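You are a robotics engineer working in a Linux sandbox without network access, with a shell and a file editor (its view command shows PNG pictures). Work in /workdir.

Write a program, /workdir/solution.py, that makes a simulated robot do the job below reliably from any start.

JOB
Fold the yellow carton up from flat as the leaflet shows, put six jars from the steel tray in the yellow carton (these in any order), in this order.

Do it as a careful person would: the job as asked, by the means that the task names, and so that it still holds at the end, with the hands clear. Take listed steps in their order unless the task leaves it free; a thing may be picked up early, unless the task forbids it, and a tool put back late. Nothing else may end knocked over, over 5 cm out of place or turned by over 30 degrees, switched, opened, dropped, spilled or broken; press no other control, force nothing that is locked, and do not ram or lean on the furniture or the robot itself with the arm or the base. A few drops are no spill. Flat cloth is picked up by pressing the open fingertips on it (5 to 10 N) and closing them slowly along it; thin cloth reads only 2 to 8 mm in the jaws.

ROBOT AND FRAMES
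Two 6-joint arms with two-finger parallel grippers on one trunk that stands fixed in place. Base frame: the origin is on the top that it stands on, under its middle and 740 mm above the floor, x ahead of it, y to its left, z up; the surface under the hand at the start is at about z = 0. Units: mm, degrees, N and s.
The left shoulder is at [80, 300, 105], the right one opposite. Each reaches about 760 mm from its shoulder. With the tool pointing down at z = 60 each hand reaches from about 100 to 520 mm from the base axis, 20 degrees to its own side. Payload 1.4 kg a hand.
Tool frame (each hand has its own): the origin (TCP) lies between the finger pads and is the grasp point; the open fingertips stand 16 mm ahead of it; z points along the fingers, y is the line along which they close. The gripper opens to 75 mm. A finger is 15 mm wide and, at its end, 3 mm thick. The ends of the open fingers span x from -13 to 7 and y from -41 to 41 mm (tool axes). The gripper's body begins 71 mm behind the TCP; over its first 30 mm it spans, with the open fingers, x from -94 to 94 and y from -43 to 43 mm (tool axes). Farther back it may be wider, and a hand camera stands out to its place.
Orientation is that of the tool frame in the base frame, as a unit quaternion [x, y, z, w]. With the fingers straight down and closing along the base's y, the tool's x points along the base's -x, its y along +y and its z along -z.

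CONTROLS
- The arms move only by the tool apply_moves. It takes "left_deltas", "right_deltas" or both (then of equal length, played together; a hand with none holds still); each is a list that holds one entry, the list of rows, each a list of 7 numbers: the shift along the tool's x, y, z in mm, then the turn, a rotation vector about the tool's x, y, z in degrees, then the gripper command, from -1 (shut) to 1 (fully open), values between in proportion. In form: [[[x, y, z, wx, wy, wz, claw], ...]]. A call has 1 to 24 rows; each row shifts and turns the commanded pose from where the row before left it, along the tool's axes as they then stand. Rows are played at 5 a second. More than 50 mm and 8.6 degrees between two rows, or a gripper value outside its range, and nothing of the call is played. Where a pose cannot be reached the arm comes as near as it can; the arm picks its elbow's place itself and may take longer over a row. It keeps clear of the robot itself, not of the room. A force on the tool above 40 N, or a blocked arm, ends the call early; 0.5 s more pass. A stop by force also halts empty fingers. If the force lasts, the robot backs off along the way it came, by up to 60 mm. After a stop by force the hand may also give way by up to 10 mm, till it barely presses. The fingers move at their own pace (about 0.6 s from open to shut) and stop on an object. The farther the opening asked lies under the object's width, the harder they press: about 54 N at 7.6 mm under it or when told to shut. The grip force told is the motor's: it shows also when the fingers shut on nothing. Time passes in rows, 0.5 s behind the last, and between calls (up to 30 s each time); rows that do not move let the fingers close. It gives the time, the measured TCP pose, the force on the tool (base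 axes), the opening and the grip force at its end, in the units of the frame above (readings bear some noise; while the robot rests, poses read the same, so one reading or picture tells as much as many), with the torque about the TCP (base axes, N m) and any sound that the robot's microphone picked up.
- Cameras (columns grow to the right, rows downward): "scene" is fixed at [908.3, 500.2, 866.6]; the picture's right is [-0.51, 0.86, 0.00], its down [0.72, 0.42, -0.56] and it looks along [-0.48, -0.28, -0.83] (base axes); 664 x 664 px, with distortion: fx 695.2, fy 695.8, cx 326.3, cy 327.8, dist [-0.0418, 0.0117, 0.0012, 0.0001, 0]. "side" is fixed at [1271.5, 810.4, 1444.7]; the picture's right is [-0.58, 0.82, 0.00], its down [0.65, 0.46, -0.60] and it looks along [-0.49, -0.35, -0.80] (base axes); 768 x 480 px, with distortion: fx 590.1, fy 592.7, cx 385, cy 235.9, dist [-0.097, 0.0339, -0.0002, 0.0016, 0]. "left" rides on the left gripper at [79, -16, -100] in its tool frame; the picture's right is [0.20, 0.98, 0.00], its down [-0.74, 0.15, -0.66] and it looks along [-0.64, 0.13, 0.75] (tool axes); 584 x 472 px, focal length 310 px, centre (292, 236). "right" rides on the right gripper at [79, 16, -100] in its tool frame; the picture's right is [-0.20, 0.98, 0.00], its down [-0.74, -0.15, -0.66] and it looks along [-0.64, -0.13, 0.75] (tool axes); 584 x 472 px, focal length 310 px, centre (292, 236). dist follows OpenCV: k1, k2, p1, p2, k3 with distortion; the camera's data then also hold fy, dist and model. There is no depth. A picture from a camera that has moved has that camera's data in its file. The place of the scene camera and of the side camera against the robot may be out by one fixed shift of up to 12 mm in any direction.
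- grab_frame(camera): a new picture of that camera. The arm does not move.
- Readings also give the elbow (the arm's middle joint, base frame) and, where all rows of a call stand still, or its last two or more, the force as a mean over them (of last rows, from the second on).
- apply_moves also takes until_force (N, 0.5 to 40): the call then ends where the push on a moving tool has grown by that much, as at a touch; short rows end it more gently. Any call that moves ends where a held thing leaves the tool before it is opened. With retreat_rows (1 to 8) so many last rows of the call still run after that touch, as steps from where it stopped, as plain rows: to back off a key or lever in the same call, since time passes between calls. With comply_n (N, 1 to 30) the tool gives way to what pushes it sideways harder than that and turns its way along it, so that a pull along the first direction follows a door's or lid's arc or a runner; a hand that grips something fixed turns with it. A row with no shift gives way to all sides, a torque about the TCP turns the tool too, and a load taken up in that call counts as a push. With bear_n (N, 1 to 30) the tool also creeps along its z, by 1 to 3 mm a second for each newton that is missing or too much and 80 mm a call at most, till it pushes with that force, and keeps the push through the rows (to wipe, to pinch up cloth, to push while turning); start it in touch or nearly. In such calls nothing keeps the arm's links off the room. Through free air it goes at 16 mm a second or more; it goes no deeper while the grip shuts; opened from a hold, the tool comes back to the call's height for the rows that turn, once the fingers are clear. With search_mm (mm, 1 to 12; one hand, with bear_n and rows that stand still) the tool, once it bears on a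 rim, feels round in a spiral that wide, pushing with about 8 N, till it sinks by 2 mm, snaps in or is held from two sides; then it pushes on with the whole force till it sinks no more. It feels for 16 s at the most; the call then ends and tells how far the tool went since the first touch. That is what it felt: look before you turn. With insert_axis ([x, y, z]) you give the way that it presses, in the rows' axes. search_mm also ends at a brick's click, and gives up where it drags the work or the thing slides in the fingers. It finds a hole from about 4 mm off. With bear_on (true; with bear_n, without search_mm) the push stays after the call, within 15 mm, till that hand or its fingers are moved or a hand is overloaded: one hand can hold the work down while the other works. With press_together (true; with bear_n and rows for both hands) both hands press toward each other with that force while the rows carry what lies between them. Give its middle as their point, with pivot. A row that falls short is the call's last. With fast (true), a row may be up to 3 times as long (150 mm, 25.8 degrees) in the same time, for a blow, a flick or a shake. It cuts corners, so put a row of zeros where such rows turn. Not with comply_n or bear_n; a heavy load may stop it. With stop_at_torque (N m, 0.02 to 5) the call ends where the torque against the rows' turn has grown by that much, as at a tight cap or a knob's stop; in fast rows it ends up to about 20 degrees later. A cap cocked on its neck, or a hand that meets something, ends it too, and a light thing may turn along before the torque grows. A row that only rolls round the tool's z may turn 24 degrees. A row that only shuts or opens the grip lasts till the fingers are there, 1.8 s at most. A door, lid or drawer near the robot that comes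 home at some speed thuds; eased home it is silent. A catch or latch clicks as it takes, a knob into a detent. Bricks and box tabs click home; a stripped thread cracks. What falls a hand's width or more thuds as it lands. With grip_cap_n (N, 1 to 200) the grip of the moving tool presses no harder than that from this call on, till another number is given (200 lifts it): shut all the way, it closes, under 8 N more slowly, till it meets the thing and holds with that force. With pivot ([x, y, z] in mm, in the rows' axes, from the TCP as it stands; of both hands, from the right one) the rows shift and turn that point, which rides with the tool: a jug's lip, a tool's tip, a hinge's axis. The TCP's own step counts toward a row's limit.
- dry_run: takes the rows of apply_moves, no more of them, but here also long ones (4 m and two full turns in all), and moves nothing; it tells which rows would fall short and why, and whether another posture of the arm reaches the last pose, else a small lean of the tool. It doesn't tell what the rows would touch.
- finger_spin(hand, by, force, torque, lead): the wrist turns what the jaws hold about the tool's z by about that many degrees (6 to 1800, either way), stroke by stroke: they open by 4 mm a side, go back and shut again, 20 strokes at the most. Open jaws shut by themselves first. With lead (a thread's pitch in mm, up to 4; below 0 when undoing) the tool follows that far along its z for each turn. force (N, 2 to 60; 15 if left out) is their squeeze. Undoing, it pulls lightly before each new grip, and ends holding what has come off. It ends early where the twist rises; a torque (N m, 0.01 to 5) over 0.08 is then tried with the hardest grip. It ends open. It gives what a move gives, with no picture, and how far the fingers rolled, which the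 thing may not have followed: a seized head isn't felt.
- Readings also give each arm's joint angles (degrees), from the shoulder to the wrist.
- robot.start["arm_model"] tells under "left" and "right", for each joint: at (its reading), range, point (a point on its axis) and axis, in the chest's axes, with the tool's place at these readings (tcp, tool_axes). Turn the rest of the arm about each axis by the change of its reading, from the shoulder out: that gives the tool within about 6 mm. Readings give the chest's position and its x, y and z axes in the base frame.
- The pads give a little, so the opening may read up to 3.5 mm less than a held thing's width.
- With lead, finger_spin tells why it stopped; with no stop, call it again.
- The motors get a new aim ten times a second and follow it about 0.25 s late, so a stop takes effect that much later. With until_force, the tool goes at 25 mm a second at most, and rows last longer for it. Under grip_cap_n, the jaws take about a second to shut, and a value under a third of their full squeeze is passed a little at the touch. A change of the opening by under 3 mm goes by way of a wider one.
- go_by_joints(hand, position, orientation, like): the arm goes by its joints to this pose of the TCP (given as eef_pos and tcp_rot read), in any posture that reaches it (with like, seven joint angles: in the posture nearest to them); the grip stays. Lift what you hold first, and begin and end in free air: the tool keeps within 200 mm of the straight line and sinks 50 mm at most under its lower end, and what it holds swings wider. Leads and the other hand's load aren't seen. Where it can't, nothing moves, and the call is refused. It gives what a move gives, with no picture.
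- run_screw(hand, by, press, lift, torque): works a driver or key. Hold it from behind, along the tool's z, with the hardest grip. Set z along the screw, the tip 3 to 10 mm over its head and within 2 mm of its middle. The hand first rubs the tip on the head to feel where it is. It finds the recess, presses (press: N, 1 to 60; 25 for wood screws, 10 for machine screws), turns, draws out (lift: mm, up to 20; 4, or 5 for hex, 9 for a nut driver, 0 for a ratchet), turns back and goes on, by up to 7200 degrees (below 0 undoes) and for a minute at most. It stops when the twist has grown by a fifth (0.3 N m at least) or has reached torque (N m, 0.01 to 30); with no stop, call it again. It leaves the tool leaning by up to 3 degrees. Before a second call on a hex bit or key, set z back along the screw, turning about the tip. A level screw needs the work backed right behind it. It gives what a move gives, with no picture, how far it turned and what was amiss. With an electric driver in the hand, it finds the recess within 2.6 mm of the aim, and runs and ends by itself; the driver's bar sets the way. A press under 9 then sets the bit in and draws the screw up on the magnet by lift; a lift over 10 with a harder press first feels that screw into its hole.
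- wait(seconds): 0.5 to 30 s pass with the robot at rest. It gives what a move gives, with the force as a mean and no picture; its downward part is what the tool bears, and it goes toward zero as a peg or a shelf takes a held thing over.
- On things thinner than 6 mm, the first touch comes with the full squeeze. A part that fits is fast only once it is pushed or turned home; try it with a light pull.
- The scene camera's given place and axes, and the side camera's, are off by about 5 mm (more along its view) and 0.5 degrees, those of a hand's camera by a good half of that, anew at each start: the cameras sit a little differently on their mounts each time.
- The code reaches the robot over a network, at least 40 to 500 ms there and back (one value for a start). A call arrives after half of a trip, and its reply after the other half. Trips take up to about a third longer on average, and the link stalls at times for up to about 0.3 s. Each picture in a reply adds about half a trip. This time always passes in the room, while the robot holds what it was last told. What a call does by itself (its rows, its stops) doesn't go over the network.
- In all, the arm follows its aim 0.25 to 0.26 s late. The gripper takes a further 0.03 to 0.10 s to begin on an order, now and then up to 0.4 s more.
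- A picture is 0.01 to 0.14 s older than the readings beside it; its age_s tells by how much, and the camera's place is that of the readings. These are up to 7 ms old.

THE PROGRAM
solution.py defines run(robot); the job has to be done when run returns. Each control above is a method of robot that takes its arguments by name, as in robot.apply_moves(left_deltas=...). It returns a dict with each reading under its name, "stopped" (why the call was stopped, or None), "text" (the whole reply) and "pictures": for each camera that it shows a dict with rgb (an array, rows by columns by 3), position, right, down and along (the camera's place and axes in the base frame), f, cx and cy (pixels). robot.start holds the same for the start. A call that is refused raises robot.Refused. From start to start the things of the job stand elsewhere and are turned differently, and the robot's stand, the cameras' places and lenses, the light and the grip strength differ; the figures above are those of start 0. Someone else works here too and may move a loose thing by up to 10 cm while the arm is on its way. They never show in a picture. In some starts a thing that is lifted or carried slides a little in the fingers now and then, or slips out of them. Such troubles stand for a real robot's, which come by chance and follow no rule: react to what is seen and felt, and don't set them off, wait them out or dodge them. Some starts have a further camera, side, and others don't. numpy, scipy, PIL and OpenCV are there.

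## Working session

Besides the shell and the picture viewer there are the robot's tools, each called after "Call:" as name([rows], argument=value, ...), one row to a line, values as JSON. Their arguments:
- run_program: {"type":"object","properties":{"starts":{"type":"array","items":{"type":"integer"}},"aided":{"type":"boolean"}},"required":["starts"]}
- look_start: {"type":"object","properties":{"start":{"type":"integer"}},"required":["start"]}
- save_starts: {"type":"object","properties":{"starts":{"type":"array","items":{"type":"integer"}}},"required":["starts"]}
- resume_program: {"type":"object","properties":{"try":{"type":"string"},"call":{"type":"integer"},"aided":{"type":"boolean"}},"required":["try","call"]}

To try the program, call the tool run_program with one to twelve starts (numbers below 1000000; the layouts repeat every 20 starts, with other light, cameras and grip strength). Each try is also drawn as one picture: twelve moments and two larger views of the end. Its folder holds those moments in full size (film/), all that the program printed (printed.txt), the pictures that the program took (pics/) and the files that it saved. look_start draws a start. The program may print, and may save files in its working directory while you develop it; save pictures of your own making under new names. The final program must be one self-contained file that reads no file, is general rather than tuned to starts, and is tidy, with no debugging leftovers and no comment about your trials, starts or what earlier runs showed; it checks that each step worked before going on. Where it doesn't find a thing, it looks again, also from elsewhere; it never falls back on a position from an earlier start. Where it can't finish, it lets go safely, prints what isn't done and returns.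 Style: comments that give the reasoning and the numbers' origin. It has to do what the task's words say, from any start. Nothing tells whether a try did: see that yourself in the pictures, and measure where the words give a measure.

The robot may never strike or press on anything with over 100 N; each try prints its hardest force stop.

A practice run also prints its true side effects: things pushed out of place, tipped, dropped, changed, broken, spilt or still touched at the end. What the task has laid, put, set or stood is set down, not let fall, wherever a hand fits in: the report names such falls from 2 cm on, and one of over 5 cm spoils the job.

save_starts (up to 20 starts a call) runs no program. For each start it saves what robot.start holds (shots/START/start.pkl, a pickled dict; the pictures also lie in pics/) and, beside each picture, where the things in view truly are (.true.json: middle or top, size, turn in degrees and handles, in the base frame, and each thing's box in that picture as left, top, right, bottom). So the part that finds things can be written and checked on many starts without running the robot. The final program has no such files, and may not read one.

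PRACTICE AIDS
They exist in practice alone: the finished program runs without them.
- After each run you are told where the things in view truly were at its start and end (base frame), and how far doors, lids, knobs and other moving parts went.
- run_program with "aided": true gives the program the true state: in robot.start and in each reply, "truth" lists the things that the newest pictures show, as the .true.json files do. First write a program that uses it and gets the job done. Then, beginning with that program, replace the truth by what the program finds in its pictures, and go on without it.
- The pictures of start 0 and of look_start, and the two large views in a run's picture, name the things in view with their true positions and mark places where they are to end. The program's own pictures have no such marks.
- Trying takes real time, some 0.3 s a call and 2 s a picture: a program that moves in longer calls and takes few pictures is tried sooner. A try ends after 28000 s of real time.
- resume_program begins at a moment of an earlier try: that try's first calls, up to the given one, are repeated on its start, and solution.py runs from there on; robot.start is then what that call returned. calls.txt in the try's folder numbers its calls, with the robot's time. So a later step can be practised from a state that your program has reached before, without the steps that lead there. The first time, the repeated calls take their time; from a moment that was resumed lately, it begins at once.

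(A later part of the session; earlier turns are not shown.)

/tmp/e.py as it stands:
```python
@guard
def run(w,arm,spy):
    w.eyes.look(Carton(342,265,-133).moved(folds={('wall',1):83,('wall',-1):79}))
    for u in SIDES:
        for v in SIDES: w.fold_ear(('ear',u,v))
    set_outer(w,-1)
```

```bash
cd /workdir; : > dev/e.py; ls; wc -l src/*.py dev/*.py
```

```text
L
S
dev
mk.sh
pics
runs
shots
solution.py
src
src_old1
start0
v
   132 src/a_kin.py
   149 src/b_arm.py
   103 src/c_box.py
   170 src/d_plan.py
   373 src/e_see.py
   124 src/f_eyes.py
   446 src/g_fold.py
   210 src/h_jars.py
    12 src/i_main.py
    24 dev/cal1.py
    65 dev/cal2.py
    36 dev/cal3.py
     0 dev/e.py
   108 dev/hook.py
    23 dev/k.py
     8 dev/kp.py
   139 dev/lib0.py
    25 dev/lock.py
    64 dev/mock.py
    21 dev/mont.py
    55 dev/p.py
   105 dev/phys.py
    23 dev/r.py
    31 dev/t1.py
    17 dev/t2.py
    21 dev/t3.py
    11 dev/t4.py
    12 dev/t5.py
    16 dev/t6.py
     7 dev/t7.py
    16 dev/t8.py
    19 dev/top.py
    49 dev/x.py
  2614 total
```

```bash
cd /workdir; cat src/g_fold.py
```

```text
# ---------------------------------------------------------------- moves on the card
# All in the carton's frame. A style is (place along the crease, sign, pitch), as in Hinge.grip.
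# A crease gives like a spring up to its greatest bend so far and keeps about 0.6 of what goes beyond 17 degrees.

RUN_UP = 12  # a pushing fingertip is set down this far short of the edge
SLOPE = 38  # the fingers' slope when they take a flat flap; the wrist allows little less
WALL_DEPTH, WALL_BEND = 24, 146  # bent further, the hand meets the floor
EAR_BEND = 160
END_LENGTH = OUTER + TOP + INNER
END_DEPTH, END_BEND = 68, 97  # the pinch spans the two upper creases, so that only the lowest gives; more wedges the walls apart
INNER_DEPTH, ROLL = 27, 152
INNER_GRIP = INNER - INNER_DEPTH
WALL_STYLES = list(itertools.product((-90, -45, 0, 45, 90), SIDES, range(-30, 31, 10)))
END_STYLES = list(itertools.product((0,), SIDES, range(-30, 31, 10)))
EAR_STYLES = list(itertools.product(SIDES, (-15, 0, 15)))


def catch_ways(hinge, length, depth, start, place, sign, pitch):
    """Takes a flap, folded by start, that overhangs the table: in from outside with one finger beneath it,
    then up and shut together, so that its edge stays where it first lay on that finger."""
    slope = max(SLOPE, start + 8)
    out, up = hinge.flap(slope)
    held = hinge.grip(slope, length - depth, place, sign, pitch)

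    def lifted(deg, spare=0):
        edge = hinge.point + place * hinge.along + length * hinge.flap(deg)[0]
        gap = min(75, CARD + depth * sin(slope - deg) / cos(slope - deg) + spare)
        return at_tip(edge - depth * out - up * CARD / 2, held.R, gap, -sign)

    beyond, above = hinge.flap(start)
    under = lifted(start, 26).but(-9 * above)
    shut = [lifted(deg) for deg in np.linspace(start, slope - 8, 4)]
    return [under.but(beyond * (depth * cos(slope - start) + 12)), under, shut[0]] + shut + [held] * 2


def bend_ways(flap, start, end, radius, place, sign, pitch, step=8):
    """Swings a pinched panel. flap(deg) gives its crease and that crease's fold when the panel slopes by deg."""
    return [hinge.grip(fold, radius, place, sign, pitch).but(2 * Z) for hinge, fold in map(flap, span(start, end, step))]


def plain(hinge):
    return lambda deg: (hinge, deg)


def ear_job(hinge, start, end, step):
    """Swings an ear, pinched from above 55 mm from its crease and about 20 mm deep."""
    def job(sign, pitch):
        ways = []
        for deg in np.r_[start, span(start, end, step)]:
            out, up = hinge.flap(deg)
            R = tool(out * sin(pitch) - hinge.along * cos(pitch), sign * up)
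            ways.append(at_tip(hinge.point + 55 * out + 26 * hinge.along, R, 0))
        return ways
    return job


def end_hinge(hinge, outer, top):
    """The inner wall's crease, for these folds of the two creases below it."""
    return hinge.next(outer, OUTER).next(top, TOP)


def end_flap(carton, side):
    """How an end bends when its inner wall is turned. The loose carton takes up no sideways force,
    so all three creases carry the same moment. Each gives like a spring up to its former greatest
    bend; then the inner crease, the shortest, yields most."""
    hinge = carton.hinge(("outer", side))
    rest = np.array([carton.folds[crease] for crease in end_creases(side)])
    worked = np.clip(np.maximum(rest, 0) / 0.6 + 13, rest + 1, np.maximum(92, rest + 1))
    folds = np.array([2 * rest - worked, worked, worked + [0, 30, 70]])

    def flap(deg):
        outer, top = (np.interp(deg, folds.sum(1), folds[:, k]) for k in (0, 1))
        return end_hinge(hinge, outer, top), deg - outer - top
    return flap


def press_way(hinge, sign, pitch, roll, lean, gap, finger, down, inward, slide):
    """One fingertip (1: the one toward the carton's middle) bears on the inner wall, which is turned
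    by roll against the upright outer wall."""
    top = np.clip(roll - 35, 0, 90)
    inner = end_hinge(hinge, 90, top)
    out, up = inner.flap(roll - top)
    R = hinge.grip(lean, 0, 0, sign, pitch).R
    tip = inner.point + (INNER_GRIP + slide) * out - up * CARD / 2
    return at_tip(tip, R, gap, finger * sign, -down * Z - inward * hinge.out)


# The hand cannot follow the inner wall down into the carton, so it goes on by pressing. The upper finger
# presses the wall level, pulling inward so that the crease at the top yields first. The fingers meet on
# it and the inner one takes over; the other opens out past the outer wall. The inner finger then sweeps
# the wall down and in, till the fingers stand astride both walls.
# Rows: steps to it, share of the pitch, then the arguments of press_way from roll on.
PRESS = np.array([
    (0, 1, 62, ROLL, 3, -1, 0, 0, 0), (2, 1, 64, 142, 18, -1, 4, 1.5, 0), (4, 0.6, 72, 115, 36, -1, 8, 2, 0),
    (4, 0.3, 100, 108, 36, -1, 10, 2, 0), (4, 0.3, 100, 82, 36, -1, 9, 1.5, 0), (3, 0.3, 98, 82, 0, -1, 8, 1, 0),
    (6, 0.3, 96, 128, 0, 1, 6, 1, 0), (6, 0.3, 96, 128, 72, 1, 6, 1, 0), (4, 0.3, 108, 94, 72, 1, 7, 1, 0),
    (4, 0.3, 128, 90, 38, 1, 8, 1, 2), (3, 0.3, 150, 90, 28, 1, 8, 0, 10), (3, 0.3, 158, 90, 28, 1, 7, 0, 19),
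    (3, 0.3, 180, 90, 8, 1, 1, 0, 19)])


def roll_ways(carton, side, sign, pitch):
    """The waypoints that roll an end's inner wall over: those with it pinched, and those that press it."""
    hinge, flap = carton.hinge(("outer", side)), end_flap(carton, side)
    rest = min(ROLL, sum(carton.folds[crease] for crease in end_creases(side)))
    start = max(68, rest)  # the wrist may not reach a flatter pose; the closing fingers right the flap
    inner, fold = flap(rest)
    edge = inner.point + INNER * inner.flap(fold)[0]
    pinched = [at_tip(edge - INNER_DEPTH * hinge.flap(start)[0], hinge.grip(start, 0, 0, sign, pitch).R, 0)]
    pinched += bend_ways(flap, start - 8, ROLL, INNER_GRIP, 0, sign, pitch)
    rows = np.vstack([np.linspace(a[1:], b[1:], int(b[0]) + 1)[1:] for a, b in zip(PRESS, PRESS[1:])])
    pressed = [press_way(hinge, sign, pitch * share, *key) for share, *key in rows]
    for way, gap in zip(pressed[1:], rows[:, 3]):
        way.gap = gap  # the fingers answer a row sooner than the arm
    return pinched, pressed


def seat_way(carton, side, sign, pitch):
    """Fingers astride an end's two walls, their tips just over the floor."""
    return press_way(carton.hinge(("outer", side)), sign, pitch * PRESS[-1, 1], *PRESS[-1, 2:]).but(gap=0)


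# ---------------------------------------------------------------- handling the carton

def strain(joints):
    """A cost for working near the joints' limits."""
    return np.where(joints < 1, np.inf, np.maximum(0, 9 - joints) ** 2 * 8)


class Work:
    """What the steps share. A rating gives, for places of the carton, a cost and the best style for a step."""

    def __init__(self, arm, eyes):
        self.arm, self.eyes = arm, eyes

    @property
    def carton(self):
        return self.eyes.carton

    def table(self):
        """For planning the carton's way, the tray and the jars on it count as one block."""
        table, tray = self.eyes.table(False), Block(self.eyes.tray, TRAY, 0, JAR_TOP)
        return Table(table.edge, [tray] + [b for b in table.blocks if tray.distance(np.r_[b.place[:2], 0]) > -20])

    def play(self, ways, **options):
        return self.arm.play(self.carton.ways(ways), **options)

    def holds(self):
        return self.arm.gap > 0.9  # pinched card reads about 2 mm, empty jaws 0

    def until(self, done, step, tries, failure):
        """Repeats a step till it is seen to have worked."""
        for _ in range(tries):
            if done():
                return
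            try:
                step()
            except Trouble as trouble:
                failure = f"{failure.split(' (')[0]} ({trouble})"
                self.arm.withdraw()
                self.eyes.look(self.carton)
        if not done():
            raise Trouble(failure)

    def approach(self, way, back=45):
        """Over the walls to a spot behind the waypoint, a last look, then straight in."""
        arm = self.arm
        way, = self.carton.ways([way])
        behind = way.but(back=back)
        above = arm.eased(behind.but(max(0, 62 - lowest(behind)) * Z))
        behind = arm.eased(behind)
        arm.play(arm.route(above, max(75, self.carton.rim()[:, 2].max() + 20)))
        self.eyes.confirm()
        return arm.glide(above, behind) * bool(above.p[2] > behind.p[2] + 5) + arm.glide(behind, way, 18) * bool(back)

    def let_go(self, gap=30, back=45):
        arm = self.arm
        here = arm.aim.but(gap=gap)
        arm.play([here, here] + arm.glide(here, arm.eased(here.but(back=back))), insist=True)

    def shove(self, start, inward, end, pose, down, drag, check):
        """Sets the shut fingertips down short of start and pushes on to end. pose(tip) gives the waypoint."""
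        arm, heading = self.arm, unit(end - start)
        before = pose(start - RUN_UP * inward)
        above = arm.eased(before.but(40 * Z))
        arm.play(arm.route(above, 130))
        check()
        press = drag * heading - down * Z
        tips = np.linspace(start, end, int(norm(end - start) / 10) + 2) - 3 * inward
        ways = [pose(tip).but(force=press) for tip in tips]
        arm.play(arm.glide(above, before, 12) + [before.but(force=-down * Z)] + arm.line(before, ways[0], 6) + ways[1:])
        short = np.clip((ways[-1].p - arm.now.p) @ heading, 0, 25)  # friction holds the soft arm back
        if short > 4:
            arm.play(arm.line(ways[-1], pose(tips[-1] + short * heading).but(force=press), 6))
        here = arm.now.but(gap=0)
        arm.play([here.but(-3 * heading), here.but(8 * Z - 6 * heading), arm.eased(here.but(45 * Z - 6 * heading))])

    def push(self, rate):
        """One straight push on the flat blank's edge, toward a place that rates well."""
        arm, carton, table = self.arm, self.carton, self.table()
        goals = PLACES.reshape(-1, 3)
        goals = goals[abs(wrap(goals[:, 2] - carton.place[2])) < 75]
        costs = rate(goals)[0] + 4 * abs(wrap(goals[:, 2] - carton.place[2]))  # great turns are hard to foresee
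        goals, costs = goals[np.isfinite(costs)], costs[np.isfinite(costs)]
        if not len(goals):
            raise Trouble("there is no room to bring a wall to the table's edge")
        edge, rim = HALF_V + WALL, carton.rim()
        spots = [([u, -v * edge, 0], v * Y) for v in SIDES for u in (-110, -70, -35, 0, 35, 70, 110)]
        spots += [([u * 180, -v * (edge - 6), 0], v * Y) for u in SIDES for v in SIDES]
        spots += [([u * (HALF_U + END_LENGTH), v, 0], -u * X) for u in SIDES for v in (-75, 0, 75)]

        def stances(tips, inward):
            """Of the ways in which the hand can stand, the one that goes farthest; and its room at each tip."""
            options = []
            for lean, roll in itertools.product((0.3, 0.55), (90, -90, 0, 180)):
                R = tool(-Z - lean * inward, rot(Z, roll) @ inward)
                p, axes = tips - TIP * R[:, 2], np.tile(R, (len(tips), 1, 1))
                options.append((R, np.minimum(3 * ease(arm, p, axes)[1], table.hand_room(p, axes))))
                if options[-1][1].min() > 12:
                    break
            return max(options, key=lambda option: (np.append(option[1] < 6, True).argmax(), option[1].min()))

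        def blocked(track, tips, inward):
            room = table.room(rim, track)
            tips = np.vstack([tips[0] - RUN_UP * inward, tips[1:]])
            return ((room < min(4, room[0] - 3)) | (stances(tips, inward)[1] < 6) | (table.clearance(tips) < 6) |
                    (tips[:, 1] > table.edge - 15) | (track[:, 1] > max(table.edge - 50, track[0, 1])))

        start, inward, end, place = plan_shove(
            carton.place, spots, 135, blocked, lambda track: (costs + 8 * apart(track[:, None], goals, 170)).min(1))
        R = stances(np.linspace(start - RUN_UP * inward, end, 8), inward)[0]
        # The tip bears lightly on the table, so that it cannot ride up on the card.
        self.shove(start, inward, end, lambda tip: at_tip(tip, R, 0), 2, 2.5, self.eyes.confirm)
        self.eyes.look(carton.moved(place))

    def carry(self, rate):
        """Slides the carton, held by a standing wall, along the first leg of the way to a place that rates well."""
        arm, carton = self.arm, self.carton
        grips = [carton.hinge(("wall", side)).grip(carton.folds["wall", side], WALL - 26, 0, sign, 0)
                 for side in SIDES if carton.folds["wall", side] > 50 for sign in SIDES]
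        grip, places = plan_carry(arm, self.table(), carton, grips, lambda places: rate(places)[0])[0]
        places = np.vstack([carton.place, places[1:-1], places[-1]])
        places[:, 2] = np.degrees(np.unwrap(np.radians(places[:, 2])))
        places[1:-1] = (places[:-2] + places[1:-1] + places[2:]) / 3
        arm.play(self.approach(grip.but(gap=44), 35) + carton.ways([grip] * 3))
        if self.holds():
            ways = [carton.moved(place).ways([grip.but(3 * Z)])[0] for place in places]
            arm.play(ways)
            here = arm.now
            carton = carton.moved(places[np.argmin([norm(w.p - here.p) + norm(rotvec(w.R.T @ here.R)) for w in ways])])
        self.let_go()
        self.eyes.look(carton)

    def bring(self, rate):
        """Moves the carton till it lies where the next step can be done; gives that step's style."""
        for attempt in range(7):
            cost, style = rate(self.carton.place[None])
            if cost[0] < 350 + 150 * attempt:
                return style[0]
            standing = any(self.carton.folds["wall", side] > 50 for side in SIDES)
            (self.carry if standing else self.push)(rate)
        raise Trouble("the carton could not be brought into place")


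class Folder(Work):
    """The leaflet's steps."""

    def __init__(self, arm, eyes):
        super().__init__(arm, eyes)
        self.locked = set()

    def fold(self):
        def each(things, done, step, failure):
            left = list(things)
            while left:
                thing = left.pop(self.handiest(left))
                self.until(lambda: done(thing), lambda: step(thing), 5, failure)

        def over(deg):
            return lambda crease: self.carton.folds[crease] > deg

        walls, ears, ends = ([crease for crease in CREASES if crease[0] == name] for name in ("wall", "ear", "outer"))
        each(walls, over(68), self.raise_wall, "a long wall is not up")
        each(ears, over(62), self.fold_ear, "an ear is not folded in")
        each(ends, over(38), self.lift_end, "an outer end wall is not up")
        each([("inner", side) for side in SIDES], self.locked.__contains__, self.lock_end, "an end is not locked")

    def handiest(self, creases):
        """Which of these creases to work next: one that is in reach, else the one that faces the table's edge."""
        def effort(crease):
            cost = self.rating(crease)(self.carton.place[None])[0][0]
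            return min(cost, 600) - 100 * (rot(Z, self.carton.place[2]) @ self.carton.hinge(
                ("outer", crease[1]) if crease[0] == "inner" else crease).out)[1]
        return np.argmin([effort(crease) for crease in creases])

    def rating(self, crease):
        return {"wall": self.wall_rating, "ear": self.ear_rating, "outer": self.lift_rating,
                "inner": self.lock_rating}[crease[0]](crease)

    def edge_rating(self, crease, length, depth, bend, styles, overhang, slack, swept):
        """For taking a flap where it overhangs the table's edge; a finger cannot get under it on the table."""
        arm, table, hinge = self.arm, self.table(), self.carton.hinge(crease)
        start = max(0, self.carton.folds[crease])

        def job(*style):
            return (catch_ways(hinge, length, depth, start, *style)[:2] +
                    bend_ways(plain(hinge), start, bend, length - depth, *style, 37))

        def rate(places):
            cost, chosen = np.full(len(places), np.inf), np.zeros(len(places), int)
            facing = (rot(Z, places[:, 2]) @ hinge.out)[:, 1]
            for place in sorted({style[0] for style in styles}):
                tip = placed([hinge.point + place * hinge.along + length * hinge.out], places)[:, 0]
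                over = tip[:, 1] - table.edge - 12 * np.sqrt(1 - np.minimum(facing ** 2, 1)) - overhang * facing
                near = np.flatnonzero((facing > 0.5) & (over > -6) & (over < slack))
                room = table.room(swept, places[near])
                near, room = near[room > 0], room[room > 0]
                some = np.flatnonzero(np.array(styles)[:, 0] == place)
                best, joints = best_style(arm, table, job, [styles[i] for i in some], places[near])
                price = (strain(joints) + np.maximum(0, 20 - room) ** 2 + abs(np.array(styles)[some[best]]) @ [0.5, 0, 4] +
                         (over[near] - 8) ** 2 * np.where(over[near] < 8, 1, (20 / slack) ** 2))
                better = price < cost[near]
                cost[near[better]], chosen[near[better]] = price[better], some[best[better]]
            return cost, chosen
        return rate

    def bend(self, crease, styles, length, depth, bend, hold, rest):
        """Takes a flap at the table's edge, bends it past where it is to stay, and leads it back.
        Gives the fold that it should be left with."""
        style = styles[self.bring(self.rating(crease))]
        arm, hinge, start = self.arm, self.carton.hinge(crease), max(0, self.carton.folds[crease])
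        ways = catch_ways(hinge, length, depth, start, *style)
        arm.play(self.approach(ways[0], 0) + self.carton.ways(arm.line(ways[0], ways[1], 12) + ways[2:]))
        if not (self.holds() and self.play(bend_ways(plain(hinge), max(SLOPE, start + 8), bend, length - depth, *style))):
            return start
        arm.wait(hold)  # a crease that is held gives in further
        self.play(bend_ways(plain(hinge), bend, rest + 6, length - depth, *style))
        return rest

    # ------------------------------------------------------------ leaflet 2: the long walls

    def wall_rating(self, wall):
        swept = np.vstack([self.carton.moved(folds={wall: deg}).rim() for deg in (15, 90, WALL_BEND)])
        return self.edge_rating(wall, WALL, WALL_DEPTH, WALL_BEND, WALL_STYLES, 34, 60, np.unique(swept, axis=0))

    def raise_wall(self, wall):
        rest = self.bend(wall, WALL_STYLES, WALL, WALL_DEPTH, WALL_BEND, 6, 81)
        self.let_go()
        self.eyes.look(self.carton.moved(folds={wall: rest}), [wall])

    # ------------------------------------------------------------ leaflet 3: the ears

    def ear_rating(self, ear):
        """A place is the better, the more of the other unfolded ears are in reach there too."""
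        arm, carton, table = self.arm, self.carton, self.table()

        def rate(places):
            def reached(ear):
                job = ear_job(carton.hinge(ear), carton.folds[ear], EAR_BEND, 40)
                return best_style(arm, table, lambda *style: [job(*style)[0].but(back=20)] + job(*style), EAR_STYLES, places)
            chosen, joints = reached(ear)
            cost = strain(joints + 2)
            if len(places) > 1:
                for other in CREASES:
                    if other[0] == "ear" and other != ear and carton.folds[other] < 62:
                        cost += np.minimum(strain(reached(other)[1] + 2), 500)
            return cost, chosen
        return rate

    def fold_ear(self, ear):
        style = EAR_STYLES[self.bring(self.rating(ear))]
        arm, hinge, rest = self.arm, self.carton.hinge(ear), self.carton.folds[ear]
        ways = ear_job(hinge, rest, EAR_BEND, 8)(*style)
        arm.play(self.approach(ways[0].but(gap=44), 35) + self.carton.ways([ways[0]] * 3))
        if self.holds() and self.play(ways[1:]):
            arm.wait(1)
            self.play(ear_job(hinge, EAR_BEND, 94, 8)(*style)[1:])
            rest = 82
        self.let_go(24)
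        self.eyes.look(self.carton.moved(folds={ear: rest}), [ear])

    # ------------------------------------------------------------ leaflet 4: the outer end walls

    def lift_rating(self, outer):
        swept = np.vstack([self.carton.moved(folds={outer: deg}).rim() for deg in (15, 60)])
        return self.edge_rating(outer, END_LENGTH, END_DEPTH, END_BEND, END_STYLES, 80, 100, np.unique(swept, axis=0))

    def lift_end(self, outer):
        rest = self.bend(outer, END_STYLES, END_LENGTH, END_DEPTH, END_BEND, 4, 52)
        self.let_go(30, 85)
        self.eyes.look(self.carton.moved(folds={outer: rest}), end_creases(outer[1]))

    # ------------------------------------------------------------ leaflet 5: the inner walls

    def tucked(self, side):
        return sum(self.carton.folds[crease] for crease in end_creases(side)) > 225

    def lock_rating(self, inner):
        """The end must lie on the table, or the carton tips when it is pressed."""
        arm, carton, table, side = self.arm, self.carton, self.table(), inner[1]
        tucked = self.tucked(side)

        def job(_, sign, pitch):
            if tucked:
                return [seat_way(carton, side, sign, pitch).but(back=back) for back in (0, 40)]
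            pinched, pressed = roll_ways(carton, side, sign, pitch)
            return [pinched[0].but(back=25)] + pinched[::-4][::-1] + pressed[::-6][::-1]

        def rate(places):
            cost, chosen = np.full(len(places), np.inf), np.zeros(len(places), int)
            inside = table.edge - placed([[side * HALF_U, v, 0] for v in (-40, 40)], places)[..., 1].max(1)
            near = np.flatnonzero(inside > 0)
            chosen[near], joints = best_style(arm, table, job, END_STYLES, places[near])
            pitch = np.array(END_STYLES)[chosen[near], -1]
            cost[near] = strain(joints) + np.maximum(0, 20 - inside[near]) ** 2 + 6 * abs(pitch)
            return cost, chosen
        return rate

    def lock_end(self, inner):
        arm, side = self.arm, inner[1]
        _, *style = END_STYLES[self.bring(self.rating(inner))]
        seat, clicks, guess = seat_way(self.carton, side, *style), arm.clicks, self.carton
        if self.tucked(side):
            arm.play(self.approach(seat.but(gap=50), 55))
        else:
            pinched, pressed = roll_ways(self.carton, side, *style)
            arm.play(self.approach(pinched[0].but(gap=44), 30) + self.carton.ways([pinched[0]] * 3))
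            if not (self.holds() and self.play(pinched[1:])):
                self.let_go(44)
                return self.eyes.look(guess, end_creases(side))
            self.play(pressed, insist=True)
            guess = guess.moved(folds=zip(end_creases(side), END_STATES[6]))
        self.play([seat.but(force=-Z)] * 3, insist=True)
        if arm.gap > 5.5:  # both walls are in the jaws
            # Squeezed hard, the walls stand askew and the tabs miss their slots. Held lightly and pushed down, they drop in.
            self.play([seat] * 3, insist=True, grip_cap_n=9)
            for force in (6, 12, 18, 24):
                if arm.clicks == clicks:
                    self.play([seat.but(force=-force * Z)] * 2, insist=True)
            guess = guess.moved(folds=zip(end_creases(side), END_STATES[-1]))
        self.play([seat.but(gap=60)] * 2, insist=True, grip_cap_n=200)
        self.let_go(60, 60)
        self.eyes.look(guess, end_creases(side))
        if self.tucked(side) and arm.clicks > clicks:
            self.locked.add(inner)
```

```bash
cd /workdir; cat dev/x.py; cat dev/lock.py
```

```text
# steps, share of pitch, roll, lean, gap, finger, down, inward, slide
PRESS = np.array([
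    (0, 1, 62, ROLL, 3, -1, 6, 1, 0), (2, 1, 64, 142, 18, -1, 4, 1, 0), (4, 0.6, 72, 115, 32, -1, 4.5, 1, 0),
    (3, 0.3, 92, 106, 32, -1, 5, 0.5, 0), (4, 0.3, 94, 82, 32, -1, 5, 0.5, 0), (3, 0.3, 92, 82, 0, -1, 5, 0.5, 0),
    (5, 0.3, 90, 116, 0, 1, 4.5, 0.5, 3), (7, 0.3, 90, 116, 60, 1, 4.5, 0.5, 3), (3, 0.3, 104, 94, 60, 1, 5, 0.5, 3),
    (4, 0.3, 128, 92, 42, 1, 6, 0, 4), (3, 0.3, 145, 94, 35, 1, 7, 0, 12), (3, 0.3, 152, 96, 32, 1, 5, 0, 20), (4, 0.3, 180, 88, 8, 1, 0, 0, 20)])
BIAS=[100,116,9,85,108,3,100,6]
def press_way(hinge, sign, pitch, roll, lean, gap, finger, down, inward, slide):
    top = np.clip(roll - 12, 0, 92)
    inner = end_hinge(hinge, 90, top)
    out, up = inner.flap(roll - top)
    R = hinge.grip(lean, 0, 0, sign, pitch).R
    tip = inner.point + (INNER_GRIP + slide) * out - up * CARD / 2
    return at_tip(tip, R, gap, finger * sign, -down * Z - inward * hinge.out)
def roll_ways(carton, side, sign, pitch):
    hinge, flap = carton.hinge(("outer", side)), end_flap(carton, side)
    rest = min(ROLL, sum(carton.folds[crease] for crease in end_creases(side)))
    start = max(68, rest)
    R = hinge.grip(start, 0, 0, sign, pitch).R
    out, up = hinge.flap(start)
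    def lifted(deg, spare=0):
        inner, fold = flap(deg)
        gap = CARD + INNER_DEPTH * sin(start - deg) / cos(start - deg)
        return at_tip(inner.point + INNER * inner.flap(fold)[0] - INNER_DEPTH * out + up * (gap - CARD) / 2, R, gap + spare)
    taken = [lifted(rest, 30)] * 2 + [lifted(rest, 10)] + [lifted(deg) for deg in np.linspace(rest, start, 3)] + [lifted(start, -CARD)] * 2
    pinched = []; B=BIAS
    for deg in span(start, ROLL, 6):
        inner, fold = flap(deg) if deg < 118 else (end_hinge(hinge, 92, deg - 105), 13)
        down, inward, drag = (np.interp(deg, x, y) for x, y in ((B[:2], (0, B[2])), (B[3:5], (0, B[5])), ((B[6], ROLL), (0, B[7]))))
        pinched.append(inner.grip(fold, INNER_GRIP, 0, sign, pitch).but(-drag * hinge.out, force=-down * Z - inward * hinge.out))
    rows = np.vstack([np.linspace(a[1:], b[1:], int(b[0]) + 1)[1:] for a, b in zip(PRESS, PRESS[1:])])
    pressed = [press_way(hinge, sign, pitch * share, *key) for share, *key in rows]
    for way, gap in zip(pressed[1:], rows[:, 3]):
        way.gap = gap
    return taken, pinched, pressed
def lock_end(self,inner):
    arm,side=self.arm,inner[1]; style=(-1,-10)
    taken, pinched, pressed = roll_ways(self.carton, side, *style)
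    arm.play(self.approach(taken[0], 30) + self.carton.ways(taken[1:]))
    self.play(pinched,insist=True)
    hinge=self.carton.hinge(('outer',side)); clicks=arm.clicks
    nominal=self.carton.world(end_hinge(hinge,90,50).grip(12,INNER_GRIP,0,*style).p)
    self.eyes.carton=self.carton.moved(self.carton.place+(arm.now.p-nominal)*[1,1,0])
    self.play(pressed[:21],insist=True)
    self.play(pressed[21:31],insist=True)
    self.play(pressed[31:],insist=True)
    seat=press_way(hinge,style[0],0.3*style[1],180,90,8,1,1,0,19); seat.gap=0
    self.play([seat]*3,insist=True)
Folder.lock_end=lock_end
# Monte Carlo of one lock attempt: lock.py N [verbose seed]; experiments in dev/x.py
import sys,time; exec(open('/workdir/dev/phys.py').read())
if os.environ.get('X'): exec(open(os.environ['X']).read())
END0=eval(os.environ.get('END','(49,0,0)')); NOISE=float(os.environ.get('NOISE',1))
def trial(seed,verbose=0):
    rng=np.random.default_rng(seed); P=params(rng); u=rng.uniform
    f={k:{'wall':u(77,81),'ear':u(80,85),'outer':u(44,51)}.get(k[0],0) for k in CREASES}; f.update(zip(end_creases(1),END0))
    if seed%2: f.update({k:85 for k in CREASES[:2]})
    sim=Sim(P,Carton(u(335,400),u(215,230),u(86,94),f),[-20,5,80,70,90,0]); arm=Arm(sim); arm.shift=NOISE*rng.normal(size=3)*[1.5,1.5,1.5]
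    eyes=TrueEyes(arm,sim,rng,NOISE); F=Folder(arm,eyes); F.bring=lambda rate:rate(F.carton.place[None])[1][0]; L=[]
    sim.spy=lambda s:L.append(s.section(1)); am=sim.apply_moves; C=[]
    def g(**k): o=am(**k); C.append(sim.section(1)+o['text']+(' '+contacts(sim))*bool(os.environ.get('CON'))); return o
    sim.apply_moves=g; n=0
    try:
        while n<int(os.environ.get('TRIES',1)) and not sim.clicked: n+=1; F.lock_end(('inner',1))
    except Trouble as e: C.append(str(e))
    if verbose: print({k:round(v,2) for k,v in P.items()},arm.shift.round(1)); print('\n'.join(L[int(os.environ.get("A",15)):int(os.environ.get("B",999)):verbose-1] if verbose>1 else C))
    return seed,bool(sim.clicked),round(sim.hard),n,C
if __name__=='__main__':
    if len(sys.argv)>2: trial(int(sys.argv[1]),int(sys.argv[2]))
    else:
        import multiprocessing as mp; t=time.time(); R=mp.Pool(2).map(trial,eval('np.r_['+sys.argv[1]+']'),1); bad=[r[0] for r in R if not r[1]]
        print(f'ok {len(R)-len(bad)}/{len(R)} bad',*bad[:25],'force',np.percentile([r[2] for r in R],[50,90,100]),'tries',np.bincount([r[3] for r in R]),f'{time.time()-t:.0f}s')
        for r in [r for r in R if not r[1]][:int(os.environ.get('BAD',6))]: print(r[0],' | '.join(' '.join([c.split()[j] for j in(1,2,3,5,8)]).replace('B(','') for c in r[4][1:7] if c[0].isdigit()))
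        for k in eval(os.environ.get('SHOW','()')): print(k,' | '.join(' '.join([r[4][k].split()[j] for j in(1,2,3,5,8)]).replace('B(','')+'!'*(not r[1]) for r in R[:20] if len(r[4])>k))
```

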